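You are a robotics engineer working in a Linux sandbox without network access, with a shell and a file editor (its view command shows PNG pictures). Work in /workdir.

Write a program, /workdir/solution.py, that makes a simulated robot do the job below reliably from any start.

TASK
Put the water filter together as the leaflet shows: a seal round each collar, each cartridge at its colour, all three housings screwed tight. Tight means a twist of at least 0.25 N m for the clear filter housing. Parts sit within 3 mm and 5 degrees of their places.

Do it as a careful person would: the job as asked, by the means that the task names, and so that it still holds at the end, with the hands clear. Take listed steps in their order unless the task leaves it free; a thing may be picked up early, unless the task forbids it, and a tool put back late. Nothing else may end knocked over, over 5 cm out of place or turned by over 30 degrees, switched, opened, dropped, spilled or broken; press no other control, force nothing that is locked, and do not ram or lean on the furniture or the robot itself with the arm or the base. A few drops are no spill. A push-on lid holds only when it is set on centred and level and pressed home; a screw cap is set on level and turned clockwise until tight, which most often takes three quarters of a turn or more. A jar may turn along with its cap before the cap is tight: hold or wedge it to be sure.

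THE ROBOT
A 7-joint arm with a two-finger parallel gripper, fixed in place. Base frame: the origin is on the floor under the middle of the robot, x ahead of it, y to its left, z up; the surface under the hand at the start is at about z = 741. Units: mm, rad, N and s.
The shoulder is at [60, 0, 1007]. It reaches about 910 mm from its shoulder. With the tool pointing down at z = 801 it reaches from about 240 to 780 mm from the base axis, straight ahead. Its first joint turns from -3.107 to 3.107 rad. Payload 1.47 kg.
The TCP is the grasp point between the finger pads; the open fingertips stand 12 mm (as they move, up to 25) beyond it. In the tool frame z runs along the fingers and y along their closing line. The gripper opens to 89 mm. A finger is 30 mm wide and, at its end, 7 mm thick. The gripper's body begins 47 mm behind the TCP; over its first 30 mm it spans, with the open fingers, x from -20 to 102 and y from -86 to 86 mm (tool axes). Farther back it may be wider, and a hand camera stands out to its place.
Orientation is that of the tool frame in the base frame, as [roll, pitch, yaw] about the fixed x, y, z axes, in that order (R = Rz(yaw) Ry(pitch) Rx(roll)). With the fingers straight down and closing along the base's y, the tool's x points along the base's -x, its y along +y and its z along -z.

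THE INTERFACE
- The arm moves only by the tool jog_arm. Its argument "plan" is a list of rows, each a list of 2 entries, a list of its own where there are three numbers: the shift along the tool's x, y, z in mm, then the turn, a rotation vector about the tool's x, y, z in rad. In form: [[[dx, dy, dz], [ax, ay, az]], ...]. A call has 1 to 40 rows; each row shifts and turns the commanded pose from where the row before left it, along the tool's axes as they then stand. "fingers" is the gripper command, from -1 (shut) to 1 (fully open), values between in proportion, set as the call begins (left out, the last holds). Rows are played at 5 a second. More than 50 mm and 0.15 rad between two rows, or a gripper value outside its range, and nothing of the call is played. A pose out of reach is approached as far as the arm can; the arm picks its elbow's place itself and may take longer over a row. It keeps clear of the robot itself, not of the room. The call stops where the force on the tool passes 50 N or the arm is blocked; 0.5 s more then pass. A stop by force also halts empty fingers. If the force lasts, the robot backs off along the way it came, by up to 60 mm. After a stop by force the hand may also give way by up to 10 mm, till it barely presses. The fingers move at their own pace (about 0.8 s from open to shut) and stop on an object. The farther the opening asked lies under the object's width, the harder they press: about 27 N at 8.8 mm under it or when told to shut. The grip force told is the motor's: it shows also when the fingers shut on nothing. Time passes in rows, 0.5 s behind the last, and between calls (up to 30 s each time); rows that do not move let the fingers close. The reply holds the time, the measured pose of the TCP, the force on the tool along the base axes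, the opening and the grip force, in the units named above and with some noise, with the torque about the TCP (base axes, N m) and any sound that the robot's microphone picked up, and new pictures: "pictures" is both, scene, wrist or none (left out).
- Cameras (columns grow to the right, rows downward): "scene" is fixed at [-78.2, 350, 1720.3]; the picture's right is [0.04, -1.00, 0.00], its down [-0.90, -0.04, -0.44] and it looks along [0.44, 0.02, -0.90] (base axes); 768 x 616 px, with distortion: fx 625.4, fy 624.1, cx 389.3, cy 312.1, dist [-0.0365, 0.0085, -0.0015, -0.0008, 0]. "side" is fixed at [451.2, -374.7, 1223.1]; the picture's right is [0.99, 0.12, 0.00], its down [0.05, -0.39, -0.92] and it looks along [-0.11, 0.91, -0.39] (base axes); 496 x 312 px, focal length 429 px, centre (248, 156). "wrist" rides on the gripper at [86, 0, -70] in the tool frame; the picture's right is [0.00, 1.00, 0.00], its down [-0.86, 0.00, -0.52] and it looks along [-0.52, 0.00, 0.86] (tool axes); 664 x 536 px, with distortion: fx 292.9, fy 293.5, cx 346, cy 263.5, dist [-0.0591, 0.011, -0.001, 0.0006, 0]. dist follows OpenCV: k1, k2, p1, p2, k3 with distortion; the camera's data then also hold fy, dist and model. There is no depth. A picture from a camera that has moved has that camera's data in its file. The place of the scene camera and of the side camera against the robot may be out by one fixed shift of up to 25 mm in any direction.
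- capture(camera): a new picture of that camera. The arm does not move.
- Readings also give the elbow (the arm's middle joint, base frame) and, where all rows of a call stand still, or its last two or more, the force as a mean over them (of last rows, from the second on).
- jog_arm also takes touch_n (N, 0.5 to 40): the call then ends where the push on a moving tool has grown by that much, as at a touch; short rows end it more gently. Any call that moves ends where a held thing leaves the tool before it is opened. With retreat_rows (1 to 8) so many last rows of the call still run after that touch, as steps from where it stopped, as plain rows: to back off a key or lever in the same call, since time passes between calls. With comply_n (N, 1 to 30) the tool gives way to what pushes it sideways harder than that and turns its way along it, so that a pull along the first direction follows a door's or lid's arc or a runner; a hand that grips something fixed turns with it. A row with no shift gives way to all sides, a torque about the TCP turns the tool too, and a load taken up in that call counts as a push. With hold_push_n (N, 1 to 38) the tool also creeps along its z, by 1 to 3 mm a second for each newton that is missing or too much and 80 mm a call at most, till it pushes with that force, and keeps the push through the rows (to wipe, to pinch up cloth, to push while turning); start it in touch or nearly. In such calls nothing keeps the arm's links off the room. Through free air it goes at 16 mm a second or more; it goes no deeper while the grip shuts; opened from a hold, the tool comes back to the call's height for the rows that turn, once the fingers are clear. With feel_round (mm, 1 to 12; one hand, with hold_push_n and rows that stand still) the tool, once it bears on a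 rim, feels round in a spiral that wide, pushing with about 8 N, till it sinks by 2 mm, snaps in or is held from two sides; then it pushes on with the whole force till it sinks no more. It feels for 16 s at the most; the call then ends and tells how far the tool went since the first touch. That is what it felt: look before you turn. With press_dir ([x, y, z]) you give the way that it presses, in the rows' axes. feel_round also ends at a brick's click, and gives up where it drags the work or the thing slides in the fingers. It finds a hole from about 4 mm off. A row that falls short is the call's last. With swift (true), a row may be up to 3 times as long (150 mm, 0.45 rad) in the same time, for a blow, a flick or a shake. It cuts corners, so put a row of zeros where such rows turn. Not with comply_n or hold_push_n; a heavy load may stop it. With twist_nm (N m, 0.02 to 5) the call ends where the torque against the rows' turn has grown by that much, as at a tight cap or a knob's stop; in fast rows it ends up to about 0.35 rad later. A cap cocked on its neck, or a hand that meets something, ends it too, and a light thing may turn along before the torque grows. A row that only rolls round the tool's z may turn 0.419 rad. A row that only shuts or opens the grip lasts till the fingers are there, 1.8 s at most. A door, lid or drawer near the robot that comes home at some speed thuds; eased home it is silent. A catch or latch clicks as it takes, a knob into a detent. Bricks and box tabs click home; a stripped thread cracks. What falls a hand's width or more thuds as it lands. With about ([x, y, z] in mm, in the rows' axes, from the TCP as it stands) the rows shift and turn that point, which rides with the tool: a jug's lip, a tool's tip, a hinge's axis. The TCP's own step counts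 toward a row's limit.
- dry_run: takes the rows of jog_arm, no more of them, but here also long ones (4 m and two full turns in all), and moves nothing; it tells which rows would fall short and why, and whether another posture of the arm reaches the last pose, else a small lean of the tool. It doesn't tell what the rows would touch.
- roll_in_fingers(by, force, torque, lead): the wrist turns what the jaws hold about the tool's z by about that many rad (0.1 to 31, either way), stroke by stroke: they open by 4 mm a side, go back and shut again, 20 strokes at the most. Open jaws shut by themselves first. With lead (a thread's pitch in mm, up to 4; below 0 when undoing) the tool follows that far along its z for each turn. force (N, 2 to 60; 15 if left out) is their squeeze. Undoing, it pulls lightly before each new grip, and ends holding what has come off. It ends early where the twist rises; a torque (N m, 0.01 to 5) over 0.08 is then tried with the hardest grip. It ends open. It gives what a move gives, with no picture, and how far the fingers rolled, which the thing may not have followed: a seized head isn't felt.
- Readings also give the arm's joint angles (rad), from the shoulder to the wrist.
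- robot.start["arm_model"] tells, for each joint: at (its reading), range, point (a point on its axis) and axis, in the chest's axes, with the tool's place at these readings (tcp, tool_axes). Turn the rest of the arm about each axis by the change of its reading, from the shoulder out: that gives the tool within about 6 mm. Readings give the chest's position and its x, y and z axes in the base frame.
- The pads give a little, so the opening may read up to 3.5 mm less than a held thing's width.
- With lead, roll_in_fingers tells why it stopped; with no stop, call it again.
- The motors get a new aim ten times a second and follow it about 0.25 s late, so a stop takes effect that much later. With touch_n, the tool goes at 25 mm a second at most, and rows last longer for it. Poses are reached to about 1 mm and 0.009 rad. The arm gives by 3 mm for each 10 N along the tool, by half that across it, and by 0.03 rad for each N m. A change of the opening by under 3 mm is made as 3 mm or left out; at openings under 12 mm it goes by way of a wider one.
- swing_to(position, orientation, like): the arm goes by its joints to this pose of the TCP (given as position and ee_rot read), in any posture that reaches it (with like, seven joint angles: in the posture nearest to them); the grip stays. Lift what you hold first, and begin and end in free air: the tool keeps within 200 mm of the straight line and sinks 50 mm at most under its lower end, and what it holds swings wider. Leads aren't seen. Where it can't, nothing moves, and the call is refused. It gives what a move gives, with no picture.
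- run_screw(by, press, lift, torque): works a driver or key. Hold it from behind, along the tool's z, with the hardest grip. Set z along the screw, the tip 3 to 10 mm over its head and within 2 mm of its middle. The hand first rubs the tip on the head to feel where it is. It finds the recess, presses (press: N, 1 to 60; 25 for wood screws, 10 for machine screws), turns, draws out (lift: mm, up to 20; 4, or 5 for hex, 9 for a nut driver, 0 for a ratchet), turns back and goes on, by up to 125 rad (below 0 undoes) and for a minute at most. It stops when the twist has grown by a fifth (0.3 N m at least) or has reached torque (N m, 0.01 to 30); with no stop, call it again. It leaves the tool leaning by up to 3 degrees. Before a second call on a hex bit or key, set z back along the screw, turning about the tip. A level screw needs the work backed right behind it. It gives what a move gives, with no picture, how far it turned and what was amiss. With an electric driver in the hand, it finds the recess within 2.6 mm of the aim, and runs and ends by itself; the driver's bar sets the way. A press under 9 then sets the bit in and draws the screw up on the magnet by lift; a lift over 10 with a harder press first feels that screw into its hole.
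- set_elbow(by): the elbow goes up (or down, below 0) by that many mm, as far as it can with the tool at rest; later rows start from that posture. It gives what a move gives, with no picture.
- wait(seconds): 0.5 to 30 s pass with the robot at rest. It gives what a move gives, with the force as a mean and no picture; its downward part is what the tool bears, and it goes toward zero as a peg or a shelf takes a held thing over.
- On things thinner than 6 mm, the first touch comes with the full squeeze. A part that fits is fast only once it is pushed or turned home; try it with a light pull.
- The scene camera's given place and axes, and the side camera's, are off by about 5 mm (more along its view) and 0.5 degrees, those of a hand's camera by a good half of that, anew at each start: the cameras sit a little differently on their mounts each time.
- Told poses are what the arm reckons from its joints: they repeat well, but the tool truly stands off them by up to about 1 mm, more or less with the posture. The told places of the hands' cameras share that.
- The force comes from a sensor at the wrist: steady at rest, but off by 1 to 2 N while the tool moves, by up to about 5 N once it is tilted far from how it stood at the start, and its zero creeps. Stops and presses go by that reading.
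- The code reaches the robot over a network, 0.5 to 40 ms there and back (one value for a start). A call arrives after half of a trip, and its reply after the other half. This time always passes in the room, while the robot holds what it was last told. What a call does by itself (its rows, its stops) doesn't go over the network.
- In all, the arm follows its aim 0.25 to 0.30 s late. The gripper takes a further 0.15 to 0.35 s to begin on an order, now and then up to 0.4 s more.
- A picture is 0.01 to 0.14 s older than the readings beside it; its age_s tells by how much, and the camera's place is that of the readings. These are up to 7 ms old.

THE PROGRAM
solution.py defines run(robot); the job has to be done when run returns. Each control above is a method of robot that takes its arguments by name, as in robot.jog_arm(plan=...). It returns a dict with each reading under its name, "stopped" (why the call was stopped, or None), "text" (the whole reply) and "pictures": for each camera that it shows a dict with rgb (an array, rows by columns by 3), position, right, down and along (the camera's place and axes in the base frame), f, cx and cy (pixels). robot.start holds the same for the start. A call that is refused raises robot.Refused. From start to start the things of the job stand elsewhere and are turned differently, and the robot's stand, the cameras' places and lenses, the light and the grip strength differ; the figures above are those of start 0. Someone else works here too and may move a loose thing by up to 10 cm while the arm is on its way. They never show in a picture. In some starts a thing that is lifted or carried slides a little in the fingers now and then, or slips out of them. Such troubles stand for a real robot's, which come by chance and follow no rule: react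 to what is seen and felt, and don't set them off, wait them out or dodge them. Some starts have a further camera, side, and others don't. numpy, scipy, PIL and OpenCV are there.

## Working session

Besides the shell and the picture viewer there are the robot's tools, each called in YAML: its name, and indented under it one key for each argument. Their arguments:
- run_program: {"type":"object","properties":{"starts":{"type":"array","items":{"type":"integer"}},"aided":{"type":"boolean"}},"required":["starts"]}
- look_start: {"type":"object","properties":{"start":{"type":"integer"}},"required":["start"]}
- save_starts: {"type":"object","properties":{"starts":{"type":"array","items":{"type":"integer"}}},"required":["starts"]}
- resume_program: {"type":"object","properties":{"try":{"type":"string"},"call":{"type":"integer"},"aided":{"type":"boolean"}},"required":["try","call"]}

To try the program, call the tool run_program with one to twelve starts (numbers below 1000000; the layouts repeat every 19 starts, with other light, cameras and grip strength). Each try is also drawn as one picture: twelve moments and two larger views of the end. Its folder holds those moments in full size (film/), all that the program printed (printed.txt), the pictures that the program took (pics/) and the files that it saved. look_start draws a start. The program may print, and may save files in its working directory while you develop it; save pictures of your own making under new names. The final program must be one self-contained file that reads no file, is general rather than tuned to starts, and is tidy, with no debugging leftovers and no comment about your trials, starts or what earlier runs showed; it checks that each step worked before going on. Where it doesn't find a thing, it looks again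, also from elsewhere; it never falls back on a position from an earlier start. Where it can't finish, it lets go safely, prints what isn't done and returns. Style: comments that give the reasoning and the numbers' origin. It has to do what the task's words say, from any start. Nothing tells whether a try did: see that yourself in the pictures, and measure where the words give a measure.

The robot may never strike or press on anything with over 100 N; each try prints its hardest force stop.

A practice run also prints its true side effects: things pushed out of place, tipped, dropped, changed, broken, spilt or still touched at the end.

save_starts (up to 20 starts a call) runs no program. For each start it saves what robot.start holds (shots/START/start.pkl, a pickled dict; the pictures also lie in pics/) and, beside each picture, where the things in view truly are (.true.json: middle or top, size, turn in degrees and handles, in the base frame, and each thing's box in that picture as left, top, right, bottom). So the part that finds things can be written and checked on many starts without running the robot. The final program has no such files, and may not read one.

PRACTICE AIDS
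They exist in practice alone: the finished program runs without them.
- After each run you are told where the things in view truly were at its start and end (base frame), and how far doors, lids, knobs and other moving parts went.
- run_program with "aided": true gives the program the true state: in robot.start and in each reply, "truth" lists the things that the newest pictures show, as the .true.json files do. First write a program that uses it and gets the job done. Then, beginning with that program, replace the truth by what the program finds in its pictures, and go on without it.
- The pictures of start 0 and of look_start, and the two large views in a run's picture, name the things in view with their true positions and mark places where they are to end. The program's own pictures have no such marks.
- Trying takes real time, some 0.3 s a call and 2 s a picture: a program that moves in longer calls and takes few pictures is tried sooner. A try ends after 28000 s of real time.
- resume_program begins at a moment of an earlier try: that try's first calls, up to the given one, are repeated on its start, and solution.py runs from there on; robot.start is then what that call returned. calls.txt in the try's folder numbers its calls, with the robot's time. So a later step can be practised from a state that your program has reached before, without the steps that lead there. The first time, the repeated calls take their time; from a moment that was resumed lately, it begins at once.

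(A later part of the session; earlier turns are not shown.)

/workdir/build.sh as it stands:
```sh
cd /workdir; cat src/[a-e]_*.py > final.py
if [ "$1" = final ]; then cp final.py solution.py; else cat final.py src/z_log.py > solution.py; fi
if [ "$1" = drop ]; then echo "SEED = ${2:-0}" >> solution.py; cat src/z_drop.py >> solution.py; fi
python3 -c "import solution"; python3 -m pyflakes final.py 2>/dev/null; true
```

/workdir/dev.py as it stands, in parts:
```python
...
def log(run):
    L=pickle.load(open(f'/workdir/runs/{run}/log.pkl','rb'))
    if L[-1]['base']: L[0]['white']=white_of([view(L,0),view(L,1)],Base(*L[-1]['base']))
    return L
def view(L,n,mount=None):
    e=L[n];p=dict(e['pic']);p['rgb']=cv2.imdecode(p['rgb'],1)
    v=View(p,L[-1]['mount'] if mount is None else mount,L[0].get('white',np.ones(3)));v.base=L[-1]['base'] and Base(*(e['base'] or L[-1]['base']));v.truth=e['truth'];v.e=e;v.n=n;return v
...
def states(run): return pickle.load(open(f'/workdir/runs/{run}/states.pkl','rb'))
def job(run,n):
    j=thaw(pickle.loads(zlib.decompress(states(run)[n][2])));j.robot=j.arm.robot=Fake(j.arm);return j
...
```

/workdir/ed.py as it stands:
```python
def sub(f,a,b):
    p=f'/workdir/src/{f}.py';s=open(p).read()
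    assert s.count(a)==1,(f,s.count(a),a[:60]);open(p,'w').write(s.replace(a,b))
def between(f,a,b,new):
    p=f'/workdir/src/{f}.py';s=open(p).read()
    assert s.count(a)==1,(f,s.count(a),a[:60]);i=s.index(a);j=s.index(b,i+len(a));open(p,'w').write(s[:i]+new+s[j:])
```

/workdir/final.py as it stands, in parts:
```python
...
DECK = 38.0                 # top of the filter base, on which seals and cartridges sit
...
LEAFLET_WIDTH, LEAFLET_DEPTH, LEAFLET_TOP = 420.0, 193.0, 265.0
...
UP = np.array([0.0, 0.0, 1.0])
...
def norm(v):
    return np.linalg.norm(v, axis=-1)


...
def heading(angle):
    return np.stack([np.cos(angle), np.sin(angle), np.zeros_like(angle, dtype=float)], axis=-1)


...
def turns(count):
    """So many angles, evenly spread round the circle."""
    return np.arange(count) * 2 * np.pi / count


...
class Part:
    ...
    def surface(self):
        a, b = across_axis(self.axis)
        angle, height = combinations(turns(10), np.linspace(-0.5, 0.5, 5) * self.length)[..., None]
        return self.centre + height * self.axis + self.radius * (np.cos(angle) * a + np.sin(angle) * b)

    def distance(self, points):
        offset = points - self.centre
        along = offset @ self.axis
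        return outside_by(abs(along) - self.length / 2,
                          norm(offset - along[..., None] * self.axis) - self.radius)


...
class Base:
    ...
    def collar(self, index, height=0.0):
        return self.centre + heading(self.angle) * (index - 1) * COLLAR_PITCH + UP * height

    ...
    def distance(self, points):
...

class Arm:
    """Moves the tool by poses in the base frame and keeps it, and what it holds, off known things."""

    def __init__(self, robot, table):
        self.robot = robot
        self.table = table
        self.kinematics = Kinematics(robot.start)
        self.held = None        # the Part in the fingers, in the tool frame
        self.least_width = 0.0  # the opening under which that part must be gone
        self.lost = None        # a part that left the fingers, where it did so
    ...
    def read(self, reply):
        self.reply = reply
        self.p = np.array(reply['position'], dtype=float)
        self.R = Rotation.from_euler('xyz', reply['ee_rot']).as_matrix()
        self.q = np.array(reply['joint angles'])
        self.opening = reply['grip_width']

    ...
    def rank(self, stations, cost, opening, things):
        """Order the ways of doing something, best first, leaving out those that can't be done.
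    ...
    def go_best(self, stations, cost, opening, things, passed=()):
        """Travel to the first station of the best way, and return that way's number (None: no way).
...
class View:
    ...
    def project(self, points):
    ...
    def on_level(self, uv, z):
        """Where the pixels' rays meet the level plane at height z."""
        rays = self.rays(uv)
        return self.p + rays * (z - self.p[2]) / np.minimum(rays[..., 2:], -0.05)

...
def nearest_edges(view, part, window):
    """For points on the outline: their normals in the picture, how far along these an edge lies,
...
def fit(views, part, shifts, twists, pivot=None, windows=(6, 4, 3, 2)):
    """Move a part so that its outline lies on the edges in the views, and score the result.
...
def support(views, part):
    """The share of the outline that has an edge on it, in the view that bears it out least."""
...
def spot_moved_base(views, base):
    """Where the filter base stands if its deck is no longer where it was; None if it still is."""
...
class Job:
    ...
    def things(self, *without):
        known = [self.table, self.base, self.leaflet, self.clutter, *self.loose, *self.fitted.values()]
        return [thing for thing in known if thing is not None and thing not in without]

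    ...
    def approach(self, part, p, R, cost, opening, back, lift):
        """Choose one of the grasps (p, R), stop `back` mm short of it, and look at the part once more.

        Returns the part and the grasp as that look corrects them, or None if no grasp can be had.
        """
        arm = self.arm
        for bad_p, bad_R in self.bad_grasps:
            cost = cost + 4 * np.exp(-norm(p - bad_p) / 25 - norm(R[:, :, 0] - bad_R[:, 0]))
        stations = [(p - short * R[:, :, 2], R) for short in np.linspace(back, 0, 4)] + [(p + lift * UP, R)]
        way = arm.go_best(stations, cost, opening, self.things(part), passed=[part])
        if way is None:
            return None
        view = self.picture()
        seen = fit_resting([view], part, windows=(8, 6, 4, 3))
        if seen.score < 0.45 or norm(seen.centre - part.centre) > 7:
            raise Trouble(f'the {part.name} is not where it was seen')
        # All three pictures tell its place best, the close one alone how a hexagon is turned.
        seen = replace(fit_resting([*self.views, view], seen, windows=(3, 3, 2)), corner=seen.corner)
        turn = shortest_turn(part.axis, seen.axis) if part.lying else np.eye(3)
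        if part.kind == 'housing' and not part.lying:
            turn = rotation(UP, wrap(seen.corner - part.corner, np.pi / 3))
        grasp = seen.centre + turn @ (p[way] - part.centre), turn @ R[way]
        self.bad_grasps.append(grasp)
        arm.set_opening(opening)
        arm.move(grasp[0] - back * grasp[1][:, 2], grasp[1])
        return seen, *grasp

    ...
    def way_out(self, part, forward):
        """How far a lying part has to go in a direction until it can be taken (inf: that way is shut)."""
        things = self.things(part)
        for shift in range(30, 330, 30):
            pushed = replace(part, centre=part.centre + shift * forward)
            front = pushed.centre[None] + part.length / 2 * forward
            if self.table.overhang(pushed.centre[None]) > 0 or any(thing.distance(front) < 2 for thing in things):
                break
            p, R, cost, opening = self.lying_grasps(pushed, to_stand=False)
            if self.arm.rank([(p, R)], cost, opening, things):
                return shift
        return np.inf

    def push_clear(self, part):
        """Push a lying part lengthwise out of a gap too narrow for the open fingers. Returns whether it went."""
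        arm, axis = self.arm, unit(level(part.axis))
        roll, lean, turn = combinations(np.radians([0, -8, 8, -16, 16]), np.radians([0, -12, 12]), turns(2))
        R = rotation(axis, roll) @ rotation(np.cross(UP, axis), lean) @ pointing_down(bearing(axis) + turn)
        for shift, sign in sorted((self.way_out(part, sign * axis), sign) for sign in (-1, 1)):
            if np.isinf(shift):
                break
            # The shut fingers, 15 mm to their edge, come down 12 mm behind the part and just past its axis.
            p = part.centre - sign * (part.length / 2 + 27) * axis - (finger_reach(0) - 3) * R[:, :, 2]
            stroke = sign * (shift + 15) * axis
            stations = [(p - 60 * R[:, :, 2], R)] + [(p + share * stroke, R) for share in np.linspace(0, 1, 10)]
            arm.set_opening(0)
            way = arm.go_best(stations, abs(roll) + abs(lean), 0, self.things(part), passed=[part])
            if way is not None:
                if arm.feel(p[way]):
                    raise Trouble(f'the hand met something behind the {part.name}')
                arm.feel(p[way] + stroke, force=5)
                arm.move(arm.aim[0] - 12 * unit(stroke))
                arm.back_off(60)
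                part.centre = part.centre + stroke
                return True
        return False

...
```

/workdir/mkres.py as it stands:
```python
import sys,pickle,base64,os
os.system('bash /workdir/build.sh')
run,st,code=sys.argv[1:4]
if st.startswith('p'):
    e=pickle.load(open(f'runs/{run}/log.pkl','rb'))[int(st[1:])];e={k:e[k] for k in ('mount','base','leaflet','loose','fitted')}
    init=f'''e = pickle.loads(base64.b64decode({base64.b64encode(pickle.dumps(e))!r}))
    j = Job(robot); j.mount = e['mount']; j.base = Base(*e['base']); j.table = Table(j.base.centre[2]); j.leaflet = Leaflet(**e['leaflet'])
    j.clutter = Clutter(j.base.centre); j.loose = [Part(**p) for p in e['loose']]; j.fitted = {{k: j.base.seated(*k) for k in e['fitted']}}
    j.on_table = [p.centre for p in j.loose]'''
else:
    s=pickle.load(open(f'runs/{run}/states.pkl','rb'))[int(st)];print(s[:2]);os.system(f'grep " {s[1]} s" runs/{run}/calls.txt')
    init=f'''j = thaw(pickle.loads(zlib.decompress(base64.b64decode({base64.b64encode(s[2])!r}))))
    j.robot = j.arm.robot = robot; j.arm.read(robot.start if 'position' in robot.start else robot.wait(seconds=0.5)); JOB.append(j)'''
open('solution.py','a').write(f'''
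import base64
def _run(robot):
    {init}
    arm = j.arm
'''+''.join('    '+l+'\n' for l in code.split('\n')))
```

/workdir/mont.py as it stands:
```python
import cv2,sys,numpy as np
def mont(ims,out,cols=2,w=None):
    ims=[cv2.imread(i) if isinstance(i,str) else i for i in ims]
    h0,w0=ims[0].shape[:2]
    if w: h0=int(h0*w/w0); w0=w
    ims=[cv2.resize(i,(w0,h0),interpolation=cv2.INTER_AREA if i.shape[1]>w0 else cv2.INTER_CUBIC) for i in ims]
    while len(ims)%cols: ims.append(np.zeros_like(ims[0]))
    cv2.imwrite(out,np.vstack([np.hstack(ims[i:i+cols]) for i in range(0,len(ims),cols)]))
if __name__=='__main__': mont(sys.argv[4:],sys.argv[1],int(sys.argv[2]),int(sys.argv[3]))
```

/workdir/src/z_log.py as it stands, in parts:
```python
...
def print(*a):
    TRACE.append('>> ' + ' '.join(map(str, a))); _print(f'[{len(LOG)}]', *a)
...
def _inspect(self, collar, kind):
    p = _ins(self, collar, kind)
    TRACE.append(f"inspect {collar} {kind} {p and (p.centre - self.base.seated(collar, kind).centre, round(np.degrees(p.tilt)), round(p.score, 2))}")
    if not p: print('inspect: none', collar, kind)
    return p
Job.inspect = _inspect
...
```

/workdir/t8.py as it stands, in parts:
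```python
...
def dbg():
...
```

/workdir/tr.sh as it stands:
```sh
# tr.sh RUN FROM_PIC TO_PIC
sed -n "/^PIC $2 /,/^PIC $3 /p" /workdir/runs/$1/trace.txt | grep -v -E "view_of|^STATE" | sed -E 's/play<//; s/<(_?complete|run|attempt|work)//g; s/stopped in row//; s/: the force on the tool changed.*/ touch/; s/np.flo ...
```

```bash
cd /workdir && cat > t24.py <<'E'
from t8 import *
dbg()
for run in sys.argv[1:]:
    N=[n for n,s in enumerate(states(run)) if 'out of reach' in str(s[0])]
    for n in (N[0],):
        j=job(run,n);p=min(j.loose,key=lambda p:norm(p.centre-j.tried[-1]));print(run,n,states(run)[n][:2],p.centre,(p.centre-j.base.centre)@j.base.axes,p.axis@j.base.axes,'leaflet',j.leaflet.distance(p.surface()).min(),'base',j.base.distance(p.surface()).min())
        j.table.known+=[j.leaflet.foot + LEAFLET_WIDTH / 2 * heading(j.leaflet.angle + side) for side in (-np.pi / 2, np.pi / 2)]
        t=time.time()
        j.robot.width=0;print(j.push_clear(p),time.time()-t,(p.centre-j.base.centre)@j.base.axes)
E
python3 t24.py 040_start39
```

```text
040_start39 1 (('the white cartridge is out of reach',), 432.6) [366.25 321.26 765.2 ] [188.28  27.46  19.4 ] [0.03 1.   0.  ] leaflet 85.90660089568226 base 3.4842040108739525
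   rank 280 ik [120] all 120 left 0 {'Table': 64, 'Base': 120, 'Leaflet': 31, 'Clutter': 25, 'housing': 39} 
   rank 280 ik [112] all 112 left 3 {'Table': 57, 'Base': 96, 'Leaflet': 48, 'Clutter': 23, 'housing': 13, 'seal': 2} [ 0.81  0.51  0.    1.93 -0.    0.7  -0.01]
   rank 280 ik [119] all 119 left 4 {'Table': 60, 'Base': 111, 'Leaflet': 4, 'Clutter': 26, 'housing': 67, 'seal': 1} [0.76 0.12 0.   2.53 0.28 0.52 2.84]
   rank 30 ik [21, 22, 22, 22, 22, 22, 20, 18, 18, 18, 18] all 17 left 0 {'Base': 77, 'Leaflet': 12} 
   rank 30 ik [23, 20, 20, 19, 19, 19, 18, 18, 18, 18, 18] all 18 left 0 {'Base': 146, 'housing': 14} 
False 0.6790046691894531 [188.28  27.46  19.4 ]
```

```bash
cd /workdir && python3 - <<'E'
from ed import *
sub('e_job','''        stations = [(p - short * R[:, :, 2], R) for short in np.linspace(back, 0, 4)] + [(p + lift * UP, R)]
        way = arm.go_best(stations, cost, opening, self.things(part), passed=[part])
''','''        way = arm.go_best(way_in(p, R, back) + [(p + lift * UP, R)], cost, opening, self.things(part), passed=[part])
''')
sub('b_arm','''class Arm:
''','''def way_in(p, R, back):
    """The stations by which the tool comes to these poses along its fingers, from so far back."""
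    return [(p - short * R[:, :, 2], R) for short in np.linspace(back, 0, 4)]


class Arm:
''')
sub('e_job','if self.arm.rank([(p, R)], cost, opening, things):','if self.arm.rank(way_in(p, R, 75), cost, opening, things):')
sub('e_job','np.radians([0, -12, 12]), turns(2))','np.radians([0, -15, 15, -30, 30]), turns(2))')
sub('e_job','stations = [(p - 60 * R[:, :, 2], R)] + [(p + share * stroke, R) for share in np.linspace(0, 1, 10)]','stations = way_in(p, R, 60) + [(p + share * stroke, R) for share in np.linspace(0.1, 1, 10)]')
E
python3 t24.py 040_start39 035_start19 035_start33 | grep -v "rank 280"; python3 mkres.py 038_start39 11 "work(j,(0,'white'),3)" && python3 -c "import solution"
```

```text
040_start39 1 (('the white cartridge is out of reach',), 432.6) [366.25 321.26 765.2 ] [188.28  27.46  19.4 ] [0.03 1.   0.  ] leaflet 85.90660089568226 base 3.4842040108739525
   rank 50 ik [26, 25, 21, 22, 22, 23, 23, 23, 23, 23, 23, 23, 23, 23] all 21 left 0 {'Leaflet': 103, 'Base': 91, 'housing': 2} 
   rank 50 ik [30, 25, 26, 23, 23, 22, 22, 22, 22, 20, 20, 20, 19, 21] all 19 left 0 {'Base': 209, 'housing': 24} 
False 1.321882963180542 [188.28  27.46  19.4 ]
035_start19 12 (('the orange cartridge is out of reach',), 561.2) [397.98 510.15 753.33] [ -8.74 -93.61  14.1 ] [-1.   -0.    0.01] leaflet -10.007548558933756 base 22.68594612699114
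   rank 50 ik [42, 42, 42, 42, 44, 46, 46, 48, 48, 48, 48, 48, 48, 48] all 38 left 4 {'Leaflet': 396, 'black': 44, 'white': 44} [ 1.11  0.7   0.    1.42  0.    1.02 -1.19]
   ok after 0 [ 1.1   0.7   0.01  1.42 -0.01  1.02 -1.19]
True 6.1950342655181885 [-233.74  -93.73   14.1 ]
035_start33 12 (('the housing is out of reach',), 618.0) [508.97 354.08 762.57] [27.77 81.35 28.97] [1.   0.04 0.  ] leaflet 13.828647734422589 base -1.593283062953482
   rank 50 ik [48, 46, 46, 48, 48, 46, 46, 46, 46, 46, 48, 48, 48, 48] all 44 left 16 {'Base': 105, 'black': 90, 'orange': 94, 'housing': 68, 'white': 34} [ 0.53  0.69  0.    1.39 -0.05  1.19  1.27]
   ok after 0 [ 0.69  0.71 -0.23  1.39  0.11  1.2   1.19]
True 4.950900554656982 [-137.13   75.5    28.97]
241 420.7 s jog_arm
242 420.7 s capture
((0, 'white'), 420.7)
```

```bash
cd /workdir && python3 - <<'E'
s=open('src/z_log.py').read()
s=s.replace("    if not p: print('inspect: none', collar, kind)\n","")
open('src/z_log.py','w').write(s)
E
bash build.sh drop 11
```

```text
(no output)
```

run_program:
  starts: [38,40,42,43,45,47,48,50]
  aided: true

```text
start 38: the program ran to its end; ended at 1485 s after 845 calls; force stops 0; side effects: none; picture: runs/041_start38/film.png
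truly, at the start (base frame, mm): water filter base middle [307.0, 471.0, 794.0], turned 132.0 degrees; red seal ring middle [216.0, 355.0, 745.0], turned -49.0 degrees; white filter cartridge middle [521.0, 290.0, 786.0], turned 131.0 degrees; red seal ring middle [272.0, 291.0, 745.0], turned -49.0 degrees; black filter cartridge middle [426.0, 170.0, 786.0], turned 50.0 degrees; red seal ring middle [329.0, 227.0, 745.0], turned -49.0 degrees; orange filter cartridge middle [612.0, 319.0, 786.0], turned 16.0 degrees; clear filter housing middle [52.0, 481.0, 760.0], turned -75.0 degrees; clear filter housing middle [93.0, 644.0, 760.0], turned -5.0 degrees; clear filter housing middle [156.0, 718.0, 801.0], turned -64.0 degrees; seal rest middle [272.0, 291.0, 737.0], turned -49.0 degrees; water filter leaflet middle [466.0, 598.0, 864.0], turned -48.0 degrees
truly, at the end (base frame, mm): water filter base middle [307.0, 470.0, 794.0], turned 131.0 degrees; red seal ring middle [266.0, 518.0, 771.0], turned 68.0 degrees; white filter cartridge middle [379.0, 391.0, 824.0], turned 96.0 degrees; red seal ring middle [378.0, 391.0, 771.0], turned -49.0 degrees; black filter cartridge middle [323.0, 454.0, 824.0], turned 80.0 degrees; red seal ring middle [322.0, 453.0, 771.0], turned -29.0 degrees; orange filter cartridge middle [471.0, 458.0, 787.0], turned 44.0 degrees; clear filter housing middle [52.0, 481.0, 760.0], turned -75.0 degrees; clear filter housing middle [93.0, 644.0, 760.0], turned -5.0 degrees; clear filter housing middle [156.0, 718.0, 801.0], turned -64.0 degrees; seal rest middle [272.0, 291.0, 737.0], turned -49.0 degrees
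[26] DROP seal [250.6 388.8 875.7] tilt 0 -> [([211.0, 376.0, 744.0], 22)]
[26] Collar 2, seal: the seal left the fingers.
[31] Collar 2, seal: the fingers shut to 0.0 mm on the seal, not to 8.5 mm.
[36] Collar 2, seal: the fingers shut to 0.0 mm on the seal, not to 8.5 mm.
[44] The filter base has been moved.
[51] Collar 2, seal: the hand met something on its way to the seal.
[56] Collar 2, seal: the hand met something on its way to the seal.
[61] Collar 2, seal: the hand met something on its way to the seal.
[99] Collar 2, seal: no loose seal is to be seen.
[135] The filter base has been moved.
[137] Collar 2, seal: the seal is out of reach.
[142] Collar 3, seal: the fingers shut to 0.0 mm on the seal, not to 8.5 mm.
[147] Collar 3, seal: the fingers shut to 0.0 mm on the seal, not to 8.5 mm.
[158] DROP white [520.8 290.6 855.8] tilt 0 -> [([533.0, 267.0, 786.0], 0)]
[158] Collar 1, white cartridge: the white cartridge left the fingers.
[175] DROP orange [419.5 430.2 998.9] tilt 1 -> [([471.0, 458.0, 787.0], 37)]
[175] Collar 3, orange cartridge: the orange cartridge left the fingers.
[195] Collar 3, orange cartridge: no loose orange cartridge is to be seen.
[213] Collar 3, orange cartridge: no loose orange cartridge is to be seen.
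[231] Collar 3, orange cartridge: no loose orange cartridge is to be seen.
[249] Collar 3, orange cartridge: no loose orange cartridge is to be seen.
[267] Collar 3, orange cartridge: no loose orange cartridge is to be seen.
[285] Collar 3, orange cartridge: no loose orange cartridge is to be seen.
[303] Collar 3, orange cartridge: no loose orange cartridge is to be seen.
[321] Collar 3, orange cartridge: no loose orange cartridge is to be seen.
[323] Not done: orange cartridge on collar 3, housing on collar 1, housing on collar 2, housing on collar 3.
[323] twists []

start 40: the program ran to its end; ended at 369 s after 233 calls; force stops 0; side effects: none; picture: runs/041_start40/film.png
truly, at the start (base frame, mm): water filter base middle [442.0, 482.0, 807.0], turned -40.0 degrees; red seal ring middle [234.0, 420.0, 758.0], turned -27.0 degrees; white filter cartridge middle [589.0, 307.0, 799.0], turned 50.0 degrees; red seal ring middle [309.0, 381.0, 758.0], turned -27.0 degrees; black filter cartridge middle [474.0, 294.0, 799.0], turned 34.0 degrees; red seal ring middle [385.0, 342.0, 758.0], turned -27.0 degrees; orange filter cartridge middle [739.0, 463.0, 799.0], turned 119.0 degrees; clear filter housing middle [85.0, 588.0, 773.0], turned 150.0 degrees; clear filter housing middle [193.0, 603.0, 773.0], turned -88.0 degrees; clear filter housing middle [218.0, 786.0, 773.0], turned 28.0 degrees
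truly, at the end (base frame, mm): water filter base middle [442.0, 483.0, 807.0], turned -40.0 degrees; red seal ring middle [360.0, 551.0, 784.0], turned -38.0 degrees; white filter cartridge middle [589.0, 307.0, 799.0], turned 50.0 degrees; red seal ring middle [490.0, 442.0, 792.0], turned 62.0 degrees; black filter cartridge middle [474.0, 294.0, 799.0], turned 34.0 degrees; red seal ring middle [424.0, 496.0, 784.0], turned -28.0 degrees; orange filter cartridge middle [739.0, 463.0, 799.0], turned 119.0 degrees; clear filter housing middle [85.0, 588.0, 773.0], turned 150.0 degrees; clear filter housing middle [193.0, 603.0, 773.0], turned -88.0 degrees; clear filter housing middle [218.0, 786.0, 773.0], turned 28.0 degrees; seal rest middle [309.0, 381.0, 750.0], turned -27.0 degrees
[20] DROP seal [339.  489.5 887.1] tilt 3 -> [([339.0, 488.0, 770.0], 60)]
[20] Collar 1, seal: the seal left the fingers.
[44] Collar 3: the seal does not sit right.
[46] Collar 3, seal: the collar is out of reach.
[48] Collar 3: the seal does not sit right.
[50] Collar 3, seal: the collar is out of reach.
[52] Collar 3: the seal does not sit right.
[54] Collar 3, seal: the collar is out of reach.
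[56] Collar 3: the seal does not sit right.
[58] Collar 3, seal: the collar is out of reach.
[60] Collar 3: the seal does not sit right.
[62] Collar 3, seal: the collar is out of reach.
[64] Collar 3: the seal does not sit right.
[66] Collar 3, seal: the collar is out of reach.
[68] Collar 3: the seal does not sit right.
[70] Collar 3, seal: the collar is out of reach.
[72] Collar 3: the seal does not sit right.
[74] Collar 3, seal: the collar is out of reach.
[76] Collar 3: the seal does not sit right.
[76] Not done: seal on collar 3, white cartridge on collar 1, black cartridge on collar 2, orange cartridge on collar 3, housing on collar 1, housing on collar 2, housing on collar 3.
[76] twists []

start 42: the program ran to its end; ended at 1370 s after 717 calls; force stops 0; side effects: wf housing2 on the floor; picture: runs/041_start42/film.png
truly, at the start (base frame, mm): water filter base middle [392.0, 469.0, 794.0], turned -43.0 degrees; red seal ring middle [206.0, 352.0, 745.0], turned -27.0 degrees; white filter cartridge middle [548.0, 245.0, 786.0], turned -15.0 degrees; red seal ring middle [281.0, 313.0, 745.0], turned -27.0 degrees; black filter cartridge middle [465.0, 197.0, 786.0], turned -38.0 degrees; red seal ring middle [357.0, 273.0, 745.0], turned -27.0 degrees; orange filter cartridge middle [632.0, 310.0, 786.0], turned -164.0 degrees; clear filter housing middle [52.0, 462.0, 760.0], turned -56.0 degrees; clear filter housing middle [119.0, 541.0, 760.0], turned -39.0 degrees; clear filter housing middle [176.0, 631.0, 760.0], turned 135.0 degrees; seal rest middle [281.0, 313.0, 737.0], turned -27.0 degrees; water filter leaflet middle [510.0, 663.0, 864.0], turned -34.0 degrees
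truly, at the end (base frame, mm): water filter base middle [392.0, 469.0, 794.0], turned -43.0 degrees; red seal ring middle [315.0, 543.0, 771.0], turned -42.0 degrees; white filter cartridge middle [315.0, 544.0, 824.0], turned 35.0 degrees; red seal ring middle [376.0, 486.0, 771.0], turned -27.0 degrees; black filter cartridge middle [376.0, 486.0, 824.0], turned -7.0 degrees; red seal ring middle [439.0, 427.0, 771.0], turned -19.0 degrees; orange filter cartridge middle [438.0, 426.0, 824.0], turned -133.0 degrees; clear filter housing middle [314.0, 543.0, 843.0], turned -177.0 degrees; clear filter housing middle [376.0, 485.0, 843.0], turned 117.0 degrees; clear filter housing middle [-628.0, 89.0, 20.0], turned 109.0 degrees; seal rest middle [281.0, 313.0, 737.0], turned -27.0 degrees
[50] DROP orange [438.1 428.6 917. ] tilt 0 -> [([438.0, 426.0, 824.0], 0)]
[50] Collar 3, orange cartridge: the orange cartridge left the fingers.
[64] DROP housing [158.2 498.3 959.5] tilt 88 -> [([73.0, 538.0, 760.0], 90)]
[64] Collar 2, housing: the housing left the fingers.
[81] DROP housing [199.8 619.6 943.1] tilt 0 -> [([314.0, 543.0, 843.0], 0)]
[81] Collar 3, housing: the housing left the fingers.
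[101] Collar 3, housing: no loose housing is to be seen.
[119] Collar 3, housing: no loose housing is to be seen.
[137] Collar 3, housing: no loose housing is to be seen.
[155] Collar 3, housing: no loose housing is to be seen.
[173] Collar 3, housing: no loose housing is to be seen.
[191] Collar 3, housing: no loose housing is to be seen.
[209] Collar 3, housing: no loose housing is to be seen.
[227] Collar 3, housing: no loose housing is to be seen.
[229] Not done: housing on collar 3.
[229] twists [0.45, 0.46]

start 43: the program ran to its end; ended at 969 s after 474 calls; force stops 0; side effects: none; picture: runs/041_start43/film.png
truly, at the start (base frame, mm): water filter base middle [394.0, 398.0, 796.0], turned -48.0 degrees; red seal ring middle [274.0, 329.0, 747.0], turned -41.0 degrees; white filter cartridge middle [557.0, 213.0, 788.0], turned -51.0 degrees; red seal ring middle [338.0, 273.0, 747.0], turned -41.0 degrees; black filter cartridge middle [457.0, 95.0, 788.0], turned -72.0 degrees; red seal ring middle [402.0, 218.0, 747.0], turned -41.0 degrees; orange filter cartridge middle [664.0, 259.0, 788.0], turned -134.0 degrees; clear filter housing middle [95.0, 483.0, 762.0], turned 123.0 degrees; clear filter housing middle [213.0, 603.0, 762.0], turned -12.0 degrees; clear filter housing middle [231.0, 743.0, 762.0], turned -155.0 degrees; clear sweets lid middle [28.0, 676.0, 774.0], turned -40.0 degrees; seal rest middle [338.0, 273.0, 739.0], turned -41.0 degrees
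truly, at the end (base frame, mm): water filter base middle [394.0, 398.0, 796.0], turned -48.0 degrees; red seal ring middle [322.0, 477.0, 773.0], turned -39.0 degrees; white filter cartridge middle [322.0, 477.0, 826.0], turned -12.0 degrees; red seal ring middle [379.0, 414.0, 773.0], turned -31.0 degrees; black filter cartridge middle [380.0, 415.0, 826.0], turned -12.0 degrees; red seal ring middle [436.0, 351.0, 773.0], turned -29.0 degrees; orange filter cartridge middle [437.0, 352.0, 826.0], turned -84.0 degrees; clear filter housing middle [322.0, 477.0, 845.0], turned -136.0 degrees; clear filter housing middle [379.0, 415.0, 845.0], turned 107.0 degrees; clear filter housing middle [436.0, 352.0, 845.0], turned -121.0 degrees; seal rest middle [338.0, 273.0, 739.0], turned -41.0 degrees
[39] hand white seen [ 0.   0.  -4.5] tilt 0 true (array([ 0. ,  0.8, -4.7]), 0)
[59] DROP housing [132.8 528.9 880.9] tilt 0 -> [([107.0, 539.0, 781.0], 74)]
[59] Collar 1, housing: the housing left the fingers.
[64] Collar 1, housing: the housing left the fingers.
[87] Collar 3, housing: the hand met something on its way to the housing.
[96] hand housing seen [ 0.  0. -4.] tilt 0 true (array([ 0. ,  0.6, -3.5]), 0)
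[98] The filter is put together and tight.
[98] twists [0.51, 0.59, 0.49]

start 45: the program ran to its end; ended at 1063 s after 562 calls; force stops 0; side effects: none; picture: runs/041_start45/film.png
truly, at the start (base frame, mm): water filter base middle [516.0, -265.0, 796.0], turned -101.0 degrees; red seal ring middle [296.0, -140.0, 747.0], turned -95.0 degrees; white filter cartridge middle [297.0, -442.0, 788.0], turned 53.0 degrees; red seal ring middle [289.0, -225.0, 747.0], turned -95.0 degrees; black filter cartridge middle [343.0, -550.0, 788.0], turned -140.0 degrees; red seal ring middle [281.0, -309.0, 747.0], turned -95.0 degrees; orange filter cartridge middle [549.0, -545.0, 788.0], turned 21.0 degrees; clear filter housing middle [353.0, 91.0, 762.0], turned 40.0 degrees; clear filter housing middle [455.0, 36.0, 762.0], turned -163.0 degrees; clear filter housing middle [597.0, -13.0, 762.0], turned 14.0 degrees; seal rest middle [289.0, -225.0, 739.0], turned -95.0 degrees; water filter leaflet middle [703.0, -286.0, 866.0], turned -99.0 degrees; clear sweets lid middle [499.0, 243.0, 774.0], turned -97.0 degrees
truly, at the end (base frame, mm): water filter base middle [516.0, -264.0, 796.0], turned -101.0 degrees; red seal ring middle [537.0, -159.0, 773.0], turned -79.0 degrees; white filter cartridge middle [536.0, -158.0, 826.0], turned 103.0 degrees; red seal ring middle [520.0, -242.0, 773.0], turned -75.0 degrees; black filter cartridge middle [520.0, -242.0, 826.0], turned -104.0 degrees; red seal ring middle [505.0, -325.0, 773.0], turned -76.0 degrees; orange filter cartridge middle [504.0, -326.0, 826.0], turned 89.0 degrees; clear filter housing middle [536.0, -159.0, 845.0], turned 104.0 degrees; clear filter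 housing middle [520.0, -242.0, 845.0], turned -162.0 degrees; clear filter housing middle [505.0, -326.0, 845.0], turned -142.0 degrees; seal rest middle [280.0, -224.0, 739.0], turned -99.0 degrees; water filter leaflet middle [703.0, -286.0, 866.0], turned -99.0 degrees
[2] Looking elsewhere: the spigots of the filter base are not to be seen.
[4] Looking elsewhere: the spigots of the filter base are not to be seen.
[6] Looking elsewhere: the spigots of the filter base are not to be seen.
[38] DROP seal [ 281.5 -310.2  836.6] tilt 0 -> [([271.0, -306.0, 747.0], 0)]
[38] Collar 3, seal: the seal left the fingers.
[61] DROP orange [ 517.6 -397.5  951.8] tilt 2 -> [([305.0, -314.0, 752.0], 90)]
[61] Collar 3, orange cartridge: the orange cartridge left the fingers.
[81] DROP orange [ 371.1 -417.6  879.9] tilt 0 -> [([347.0, -321.0, 753.0], 90)]
[81] Collar 3, orange cartridge: the orange cartridge left the fingers.
[95] DROP housing [ 345.5 -440.9  902.1] tilt 0 -> [([345.0, -442.0, 803.0], 0)]
[95] Collar 1, housing: the housing left the fingers.
[121] The filter is put together and tight.
[121] twists [0.52, 0.52, 0.52]

start 47: the program ran to its end; ended at 775 s after 474 calls; force stops 0; side effects: wf white on the floor; picture: runs/041_start47/film.png
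truly, at the start (base frame, mm): water filter base middle [530.0, 240.0, 809.0], turned -54.0 degrees; red seal ring middle [280.0, 168.0, 760.0], turned -54.0 degrees; white filter cartridge middle [710.0, 75.0, 801.0], turned 118.0 degrees; red seal ring middle [331.0, 100.0, 760.0], turned -54.0 degrees; black filter cartridge middle [489.0, 30.0, 801.0], turned -142.0 degrees; red seal ring middle [381.0, 31.0, 760.0], turned -54.0 degrees; orange filter cartridge middle [677.0, -27.0, 801.0], turned 152.0 degrees; clear filter housing middle [187.0, 305.0, 775.0], turned -161.0 degrees; clear filter housing middle [299.0, 450.0, 775.0], turned 66.0 degrees; clear filter housing middle [404.0, 573.0, 775.0], turned 139.0 degrees; seal rest middle [331.0, 100.0, 752.0], turned -54.0 degrees
truly, at the end (base frame, mm): water filter base middle [530.0, 240.0, 809.0], turned -54.0 degrees; red seal ring middle [566.0, 190.0, 786.0], turned -66.0 degrees; white filter cartridge middle [1080.0, -487.0, 26.0], turned -155.0 degrees; red seal ring middle [466.0, 328.0, 786.0], turned -34.0 degrees; black filter cartridge middle [489.0, 30.0, 801.0], turned -142.0 degrees; red seal ring middle [516.0, 259.0, 786.0], turned -44.0 degrees; orange filter cartridge middle [677.0, -27.0, 801.0], turned 152.0 degrees; clear filter housing middle [187.0, 305.0, 775.0], turned -161.0 degrees; clear filter housing middle [299.0, 450.0, 775.0], turned 66.0 degrees; clear filter housing middle [404.0, 573.0, 775.0], turned 139.0 degrees; seal rest middle [331.0, 100.0, 752.0], turned -54.0 degrees; water filter leaflet middle [675.0, 346.0, 879.0], turned -58.0 degrees
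[20] DROP seal [279.2 167.8 827.2] tilt 0 -> [([284.0, 171.0, 760.0], 0)]
[20] Collar 1, seal: the seal left the fingers.
[43] DROP white [677.1 108.4 962.5] tilt 1 -> [([1080.0, -487.0, 26.0], 90)]
[43] Collar 1, white cartridge: the white cartridge left the fingers.
[63] Collar 1, white cartridge: no loose white cartridge is to be seen.
[81] Collar 1, white cartridge: no loose white cartridge is to be seen.
[99] Collar 1, white cartridge: no loose white cartridge is to be seen.
[117] Collar 1, white cartridge: no loose white cartridge is to be seen.
[135] Collar 1, white cartridge: no loose white cartridge is to be seen.
[153] Collar 1, white cartridge: no loose white cartridge is to be seen.
[171] Collar 1, white cartridge: no loose white cartridge is to be seen.
[189] Collar 1, white cartridge: no loose white cartridge is to be seen.
[191] Not done: white cartridge on collar 1, black cartridge on collar 2, orange cartridge on collar 3, housing on collar 1, housing on collar 2, housing on collar 3.
[191] twists []

start 48: the program ran to its end; ended at 1612 s after 806 calls; force stops 0; side effects: none; picture: runs/041_start48/film.png
truly, at the start (base frame, mm): water filter base middle [518.0, 431.0, 812.0], turned 141.0 degrees; red seal ring middle [293.0, 326.0, 763.0], turned -15.0 degrees; white filter cartridge middle [702.0, 274.0, 804.0], turned -139.0 degrees; red seal ring middle [375.0, 305.0, 763.0], turned -15.0 degrees; black filter cartridge middle [537.0, 175.0, 804.0], turned -49.0 degrees; red seal ring middle [457.0, 283.0, 763.0], turned -15.0 degrees; orange filter cartridge middle [606.0, 229.0, 804.0], turned -156.0 degrees; clear filter housing middle [165.0, 486.0, 778.0], turned -126.0 degrees; clear filter housing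 middle [247.0, 426.0, 778.0], turned 62.0 degrees; clear filter housing middle [261.0, 639.0, 778.0], turned -94.0 degrees; clear sweets lid middle [43.0, 648.0, 790.0], turned -30.0 degrees; seal rest middle [375.0, 305.0, 755.0], turned -15.0 degrees
truly, at the end (base frame, mm): water filter base middle [518.0, 431.0, 812.0], turned 141.0 degrees; red seal ring middle [470.0, 471.0, 789.0], turned -12.0 degrees; white filter cartridge middle [602.0, 364.0, 842.0], turned 63.0 degrees; red seal ring middle [536.0, 418.0, 789.0], turned -16.0 degrees; black filter cartridge middle [535.0, 417.0, 842.0], turned 1.0 degrees; red seal ring middle [601.0, 363.0, 789.0], turned -11.0 degrees; orange filter cartridge middle [469.0, 471.0, 842.0], turned -118.0 degrees; clear filter housing middle [535.0, 417.0, 861.0], turned 97.0 degrees; clear filter housing middle [601.0, 364.0, 861.0], turned -156.0 degrees; clear filter housing middle [469.0, 470.0, 861.0], turned -53.0 degrees; seal rest middle [375.0, 304.0, 755.0], turned -15.0 degrees
[36] DROP white [659.7 310.4 916.8] tilt 2 -> [([746.0, 308.0, 769.0], 90)]
[36] Collar 1, white cartridge: the white cartridge left the fingers.
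[56] Collar 1, white cartridge: the white cartridge does not stay upright.
[67] DROP white [389.8 396.7 910.8] tilt 82 -> [([352.0, 386.0, 768.0], 90)]
[67] Collar 1, white cartridge: the white cartridge left the fingers.
[88] hand orange seen [  0.    0.  -23.4] tilt 0 true (array([ -0.6,   0.5, -22.9]), 0)
[93] Collar 1, housing: the housing is not where it was seen.
[98] Collar 1, housing: the housing left the fingers.
[111] DROP housing [212.2 498.4 988.6] tilt 1 -> [([277.0, 613.0, 778.0], 90)]
[111] Collar 1, housing: the housing left the fingers.
[150] The filter is put together and tight.
[150] twists [0.51, 0.43, 0.51]

start 50: the program ran to its end; ended at 1280 s after 625 calls; force stops 0; side effects: none; picture: runs/041_start50/film.png
truly, at the start (base frame, mm): water filter base middle [472.0, 483.0, 799.0], turned -54.0 degrees; red seal ring middle [378.0, 352.0, 750.0], turned -51.0 degrees; white filter cartridge middle [671.0, 332.0, 791.0], turned -87.0 degrees; red seal ring middle [431.0, 286.0, 750.0], turned -51.0 degrees; black filter cartridge middle [657.0, 241.0, 791.0], turned 79.0 degrees; red seal ring middle [485.0, 220.0, 750.0], turned -51.0 degrees; orange filter cartridge middle [772.0, 403.0, 791.0], turned 10.0 degrees; clear filter housing middle [157.0, 569.0, 765.0], turned 130.0 degrees; clear filter housing middle [236.0, 649.0, 765.0], turned 135.0 degrees; clear filter housing middle [287.0, 753.0, 765.0], turned 152.0 degrees; seal rest middle [431.0, 286.0, 742.0], turned -51.0 degrees
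truly, at the end (base frame, mm): water filter base middle [474.0, 487.0, 799.0], turned -52.0 degrees; red seal ring middle [409.0, 572.0, 776.0], turned -45.0 degrees; white filter cartridge middle [408.0, 573.0, 829.0], turned 86.0 degrees; red seal ring middle [461.0, 505.0, 776.0], turned -28.0 degrees; black filter cartridge middle [460.0, 506.0, 829.0], turned -112.0 degrees; red seal ring middle [512.0, 438.0, 776.0], turned -29.0 degrees; orange filter cartridge middle [513.0, 438.0, 829.0], turned 101.0 degrees; clear filter housing middle [408.0, 572.0, 848.0], turned -47.0 degrees; clear filter housing middle [460.0, 505.0, 848.0], turned 106.0 degrees; clear filter housing middle [513.0, 438.0, 848.0], turned -128.0 degrees; seal rest middle [434.0, 287.0, 742.0], turned -52.0 degrees
[20] DROP seal [407.6 570.6 849. ] tilt 0 -> [([408.0, 570.0, 784.0], 16)]
[20] Collar 1, seal: the seal left the fingers.
[22] Collar 1: the seal does not sit right.
[45] DROP white [485.3 280.4 904. ] tilt 0 -> [([581.0, 341.0, 756.0], 90)]
[45] Collar 1, white cartridge: the white cartridge left the fingers.
[54] Collar 1, white cartridge: the hand met something on its way to the white cartridge.
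[59] Collar 1, white cartridge: there is no place to set the white cartridge down.
[61] The filter base has been moved.
[75] DROP black [585.3 335.  953.6] tilt 1 -> [([521.0, 233.0, 755.0], 90)]
[75] Collar 2, black cartridge: the black cartridge left the fingers.
[118] DROP housing [164.  569.9 879.1] tilt 90 -> [([106.0, 610.0, 765.0], 90)]
[118] Collar 3, housing: the housing left the fingers.
[129] The filter is put together and tight.
[129] twists [0.46, 0.58, 0.55]
```

```bash
cd /workdir && bash tr.sh 041_start38 30 31 150; python3 - <<'E'
from dev import *
L=log('041_start38')
for k in [28,30,33,35,38,40,42,44,133,135]:
    print(k,L[k]['by'][:4],L[k]['base'],[(t['centre'],t['tilt']) for t in L[k]['truth'] if 'ring' in t['name']])
V=[view(L,42),view(L,43)];b=V[0].base
print(support(V,Part('deck',b.collar(1,DECK),UP,b.angle)),spot_moved_base(V,b))
d=fit(V, Part('deck', b.collar(1,DECK), UP, b.angle), 15 * np.eye(3)[:2], [0.1 * UP], windows=(10, 6, 4, 3, 2));print(d)
E
python3 dev.py 2 600 041_start38 30 35 42 43
```

```text
PIC 30 ['approach', 'pick_seal', 'fit_seal', 'attempt']
171.9 set_opening<approach<pick_seal<fit_seal n2 {'fingers': -0.59} p[218.6 397.8 823.7] e[-0.2 -0.1 -0.2] F[0.2, -0.4, -0.2] T0.01 w18.0 q[0.9 0.1 0.
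172.8 _play2<move<approach<pick_seal n1 {} p[218.8 398.9 826.8] e[-0.5 0.6 0.3] F[0.1, -0.2, -0.2] T0.0 w18.0 q[0.9 0.1 0.3 2.4 -0. 0.7 1.6] 
174.9 _play2<feel<pick_seal<fit_seal n8 {'touch_n': 4.0} p[218.6 398.9 786.9] e[-0.7 0.6 0.1] F[0.0, 0.3, 0.1] T0.02 w18.0 q[0.9 0.2 0.3 2.4 -0.1 0.6 
175.6 _play2<move<trim<pick_seal n1 {} p[219.9 398.9 786.1] e[0.1 1. -0.5] F[0.4, 0.1, 0.0] T0.01 w18.0 q[0.9 0.2 0.3 2.4 -0.1 0.6 1.7] 
176.4 _play2<move<trim<pick_seal n1 {} p[219.6 398. 787.4] e[0.3 0.5 0.3] F[-0.2, 0.0, 0.2] T0.01 w18.0 q[0.9 0.2 0.3 2.4 -0.1 0.6 1.7] 
181.0 _play2<feel<pick_seal<fit_seal n30 {'touch_n': 2} p[219.2 397.8 768.3] e[-0.1 0.3 10.5] F[0.0, 0.0, 0.2] T0.01 w18.0 q[0.9 0.3 0.3 2.4 -0.1 0.5 
181.7 _play2<move<pick_seal<fit_seal n1 {} p[219.1 397.8 768.3] e[-0.1 0. -0.6] F[0.1, 0.0, 0.3] T0.01 w18.0 q[0.9 0.3 0.3 2.4 -0.1 0.5 1.7] 
183.1 set_opening<take<lift<pick_seal<fit_seal n2 {'fingers': -1.0} p[219. 398.1 769.4] e[-0.2 0.3 0.5] F[0.0, -0.3, -0.3] T0.01 w0.0 q[0.9 0.3 0.3 2.
!! ('the fingers shut to 0.0 mm on the seal, not to 8.5 mm',)
>> Collar 2, seal: the fingers shut to 0.0 mm on the seal, not to 8.5 mm.
184.4 set_opening<release<recover n2 {'fingers': -0.64} p[219. 398.1 769.4] e[0. 0. 0.] F[0.3, -0.4, -0.1] T0.01 w16.0 q[0.9 0.3 0.3 2.4 -0.1 0.5 1.7]
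187.3 _play2<back_off<recover n12 {'touch_n': 10} p[219. 397.5 829. ] e[-0.3 -0.7 -0.4] F[0.4, 0.1, -0.5] T0.0 w16.0 q[0.9 0.1 0.3 2.4 -0. 0.7 1.6] 
28 ['view_of', 'stereo', 'look_at', 'find'] (array([321.74, 455.29, 731.16]), np.float64(2.3000450241224994)) [([211.0, 376.0, 744.0], 22), ([379.0, 392.0, 771.0], 0), ([329.0, 227.0, 745.0], 0)]
30 ['approach', 'pick_seal', 'fit_seal', 'attempt'] (array([321.74, 455.29, 731.16]), np.float64(2.3000450241224994)) [([211.0, 376.0, 744.0], 22), ([379.0, 392.0, 771.0], 0), ([329.0, 227.0, 745.0], 0)]
33 ['view_of', 'stereo', 'look_at', 'find'] (array([321.74, 455.29, 731.16]), np.float64(2.3000450241224994)) [([210.0, 377.0, 743.0], 21), ([379.0, 392.0, 771.0], 0), ([329.0, 227.0, 745.0], 0)]
35 ['approach', 'pick_seal', 'fit_seal', 'attempt'] (array([321.74, 455.29, 731.16]), np.float64(2.3000450241224994)) [([210.0, 377.0, 743.0], 21), ([379.0, 392.0, 771.0], 0), ([329.0, 227.0, 745.0], 0)]
38 ['view_of', 'stereo', 'look_at', 'find'] (array([321.74, 455.29, 731.16]), np.float64(2.3000450241224994)) [([208.0, 378.0, 743.0], 20), ([379.0, 392.0, 771.0], 0), ([329.0, 227.0, 745.0], 0)]
40 ['approach', 'pick_seal', 'fit_seal', 'attempt'] (array([321.74, 455.29, 731.16]), np.float64(2.3000450241224994)) [([208.0, 378.0, 743.0], 20), ([379.0, 392.0, 771.0], 0), ([329.0, 227.0, 745.0], 0)]
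42 ['view_of', 'stereo', 'inspect', '_inspect'] (array([321.74, 455.29, 731.16]), np.float64(2.3000450241224994)) [([207.0, 378.0, 743.0], 20), ([379.0, 392.0, 771.0], 0), ([322.0, 454.0, 771.0], 0)]
44 ['view_of', 'stereo', 'inspect', '_inspect'] (array([315.41, 340.93, 731.16]), np.float64(-2.418382714513147)) [([207.0, 378.0, 743.0], 20), ([379.0, 392.0, 771.0], 0), ([322.0, 454.0, 771.0], 0)]
133 ['view_of', 'stereo', 'inspect', '_inspect'] (array([315.41, 340.93, 731.16]), np.float64(-2.418382714513147)) [([207.0, 378.0, 743.0], 20), ([378.0, 391.0, 771.0], 0), ([322.0, 453.0, 771.0], 0)]
135 ['view_of', 'stereo', 'inspect', '_inspect'] (array([321.96, 454.72, 731.16]), np.float64(2.2978460228394666)) [([207.0, 378.0, 743.0], 20), ([378.0, 391.0, 771.0], 0), ([322.0, 453.0, 771.0], 0)]
0.3125 Base(centre=array([315.43, 340.91, 731.16]), angle=np.float64(-2.418030049197817))
Part(kind='deck', centre=array([322.02, 455.66, 769.16]), axis=array([0., 0., 1.]), corner=np.float64(2.300349184596784), score=np.float64(0.3125))
```

View /workdir/v/a.png

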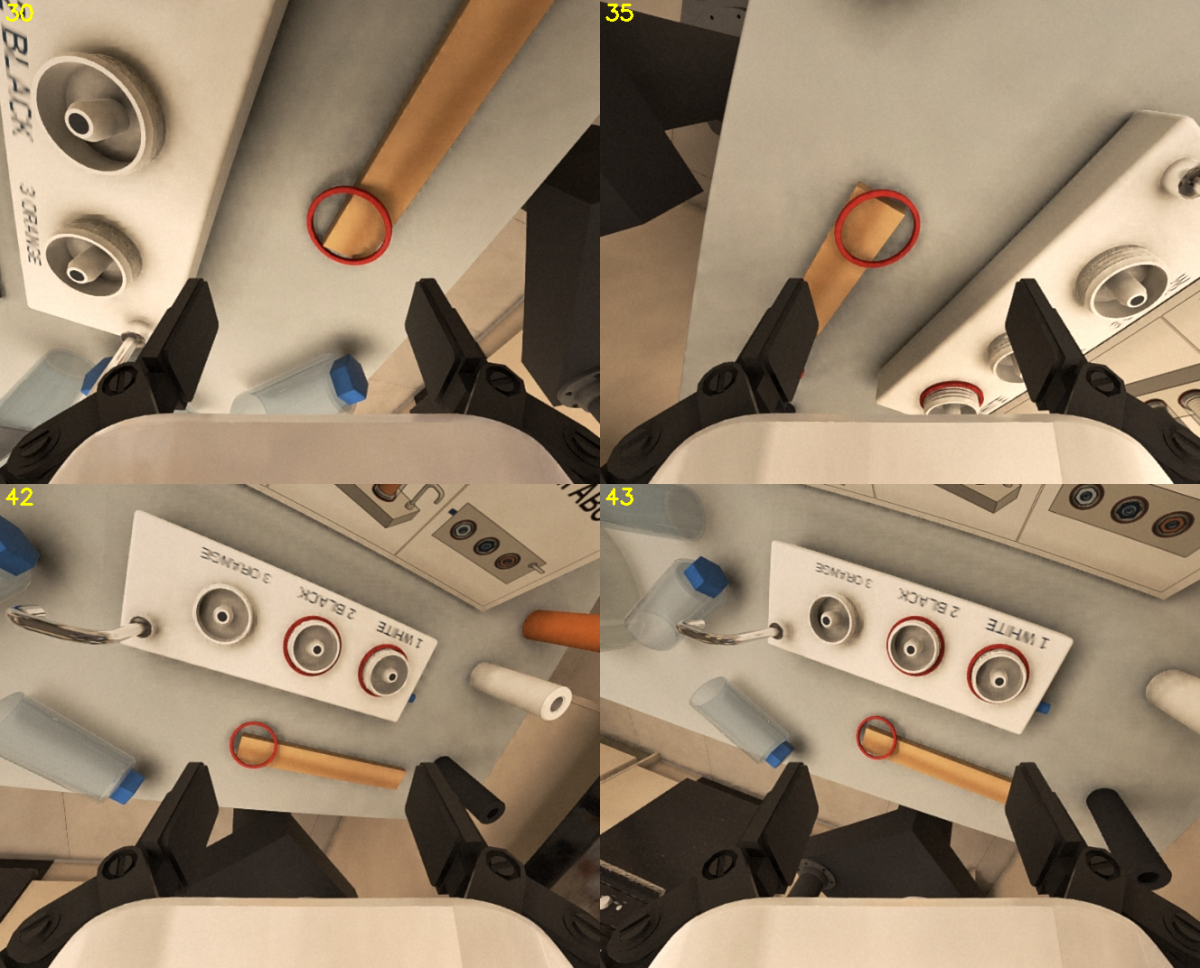

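```bash
cd /workdir && cat > t25.py <<'E'
from dev import *
for run in sys.argv[1:]:
    L=log(run);n=0;S=[];M={k:[] for k in ['y-','y+','x-','x+']};ip=[]
    while n<min(len(L)-1,44 if run=='041_start38' else 110):
        if 'inspect' in L[n]['by'] and 'inspect' in L[n+1]['by']:
            V=[view(L,n),view(L,n+1)];b=V[0].base;d=Part('deck',b.collar(1,DECK),UP,b.angle);S.append(support(V,d))
            for v in V:
                pts,nr,miss,cl=nearest_edges(v,d,5);ok=np.isfinite(miss)
                q=(v.on_level(v.project(pts[ok])+nr[ok]*miss[ok,None],d.centre[2])-b.centre)@b.axes;p0=(pts[ok]-b.centre)@b.axes
                M['y-']+=list(q[p0[:,1]<-51,1]);M['y+']+=list(q[p0[:,1]>51,1]);M['x-']+=list(q[p0[:,0]<-133,0]);M['x+']+=list(q[p0[:,0]>163,0])
            n+=2
        else: n+=1
    print(run,np.round(np.percentile(S,[0,25,50,100]),2),{k:np.percentile(m,[20,50,80]).round(1).tolist() for k,m in M.items()})
E
python3 t25.py 041_start38 041_start43 041_start45 041_start48 038_start41 038_start44 034_start3 034_start5; grep -l "has been moved" runs/*/printed.txt
```

```text
041_start38 [0.31 0.5  0.58 0.72] {'y-': [-53.4, -52.5, -52.1], 'y+': [51.2, 51.5, 51.8], 'x-': [-135.1, -134.2, -133.3], 'x+': [163.0, 163.8, 164.3]}
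041_start43 [0.38 0.46 0.56 0.72] {'y-': [-52.0, -51.8, -51.5], 'y+': [52.6, 53.0, 53.7], 'x-': [-136.5, -134.6, -133.8], 'x+': [164.0, 164.7, 165.5]}
041_start45 [0.44 0.49 0.56 0.72] {'y-': [-51.9, -51.5, -51.2], 'y+': [52.5, 53.0, 53.6], 'x-': [-135.6, -134.3, -133.7], 'x+': [163.6, 164.3, 165.3]}
041_start48 [0.48 0.7  0.77 0.83] {'y-': [-52.5, -52.3, -52.0], 'y+': [51.7, 51.9, 52.2], 'x-': [-136.0, -134.7, -134.0], 'x+': [163.1, 163.7, 164.2]}
038_start41 [0.5  0.68 0.72 0.89] {'y-': [-52.2, -52.1, -51.5], 'y+': [52.0, 52.2, 52.7], 'x-': [-135.5, -134.4, -133.6], 'x+': [163.6, 164.4, 165.3]}
038_start44 [0.27 0.64 0.64 0.77] {'y-': [-53.0, -52.6, -52.2], 'y+': [51.5, 51.8, 52.2], 'x-': [-135.7, -135.0, -134.0], 'x+': [163.5, 164.0, 164.9]}
034_start3 [0.56 0.62 0.68 0.84] {'y-': [-52.2, -51.8, -51.5], 'y+': [52.3, 52.5, 52.8], 'x-': [-135.6, -134.2, -133.2], 'x+': [164.2, 164.8, 165.8]}
034_start5 [0.28 0.46 0.5  0.64] {'y-': [-51.8, -51.5, -51.2], 'y+': [52.6, 52.9, 53.2], 'x-': [-135.3, -134.0, -133.2], 'x+': [164.0, 165.0, 165.6]}
runs/020_start3/printed.txt
runs/020_start6/printed.txt
runs/023_start3/printed.txt
runs/041_start38/printed.txt
runs/041_start50/printed.txt
```

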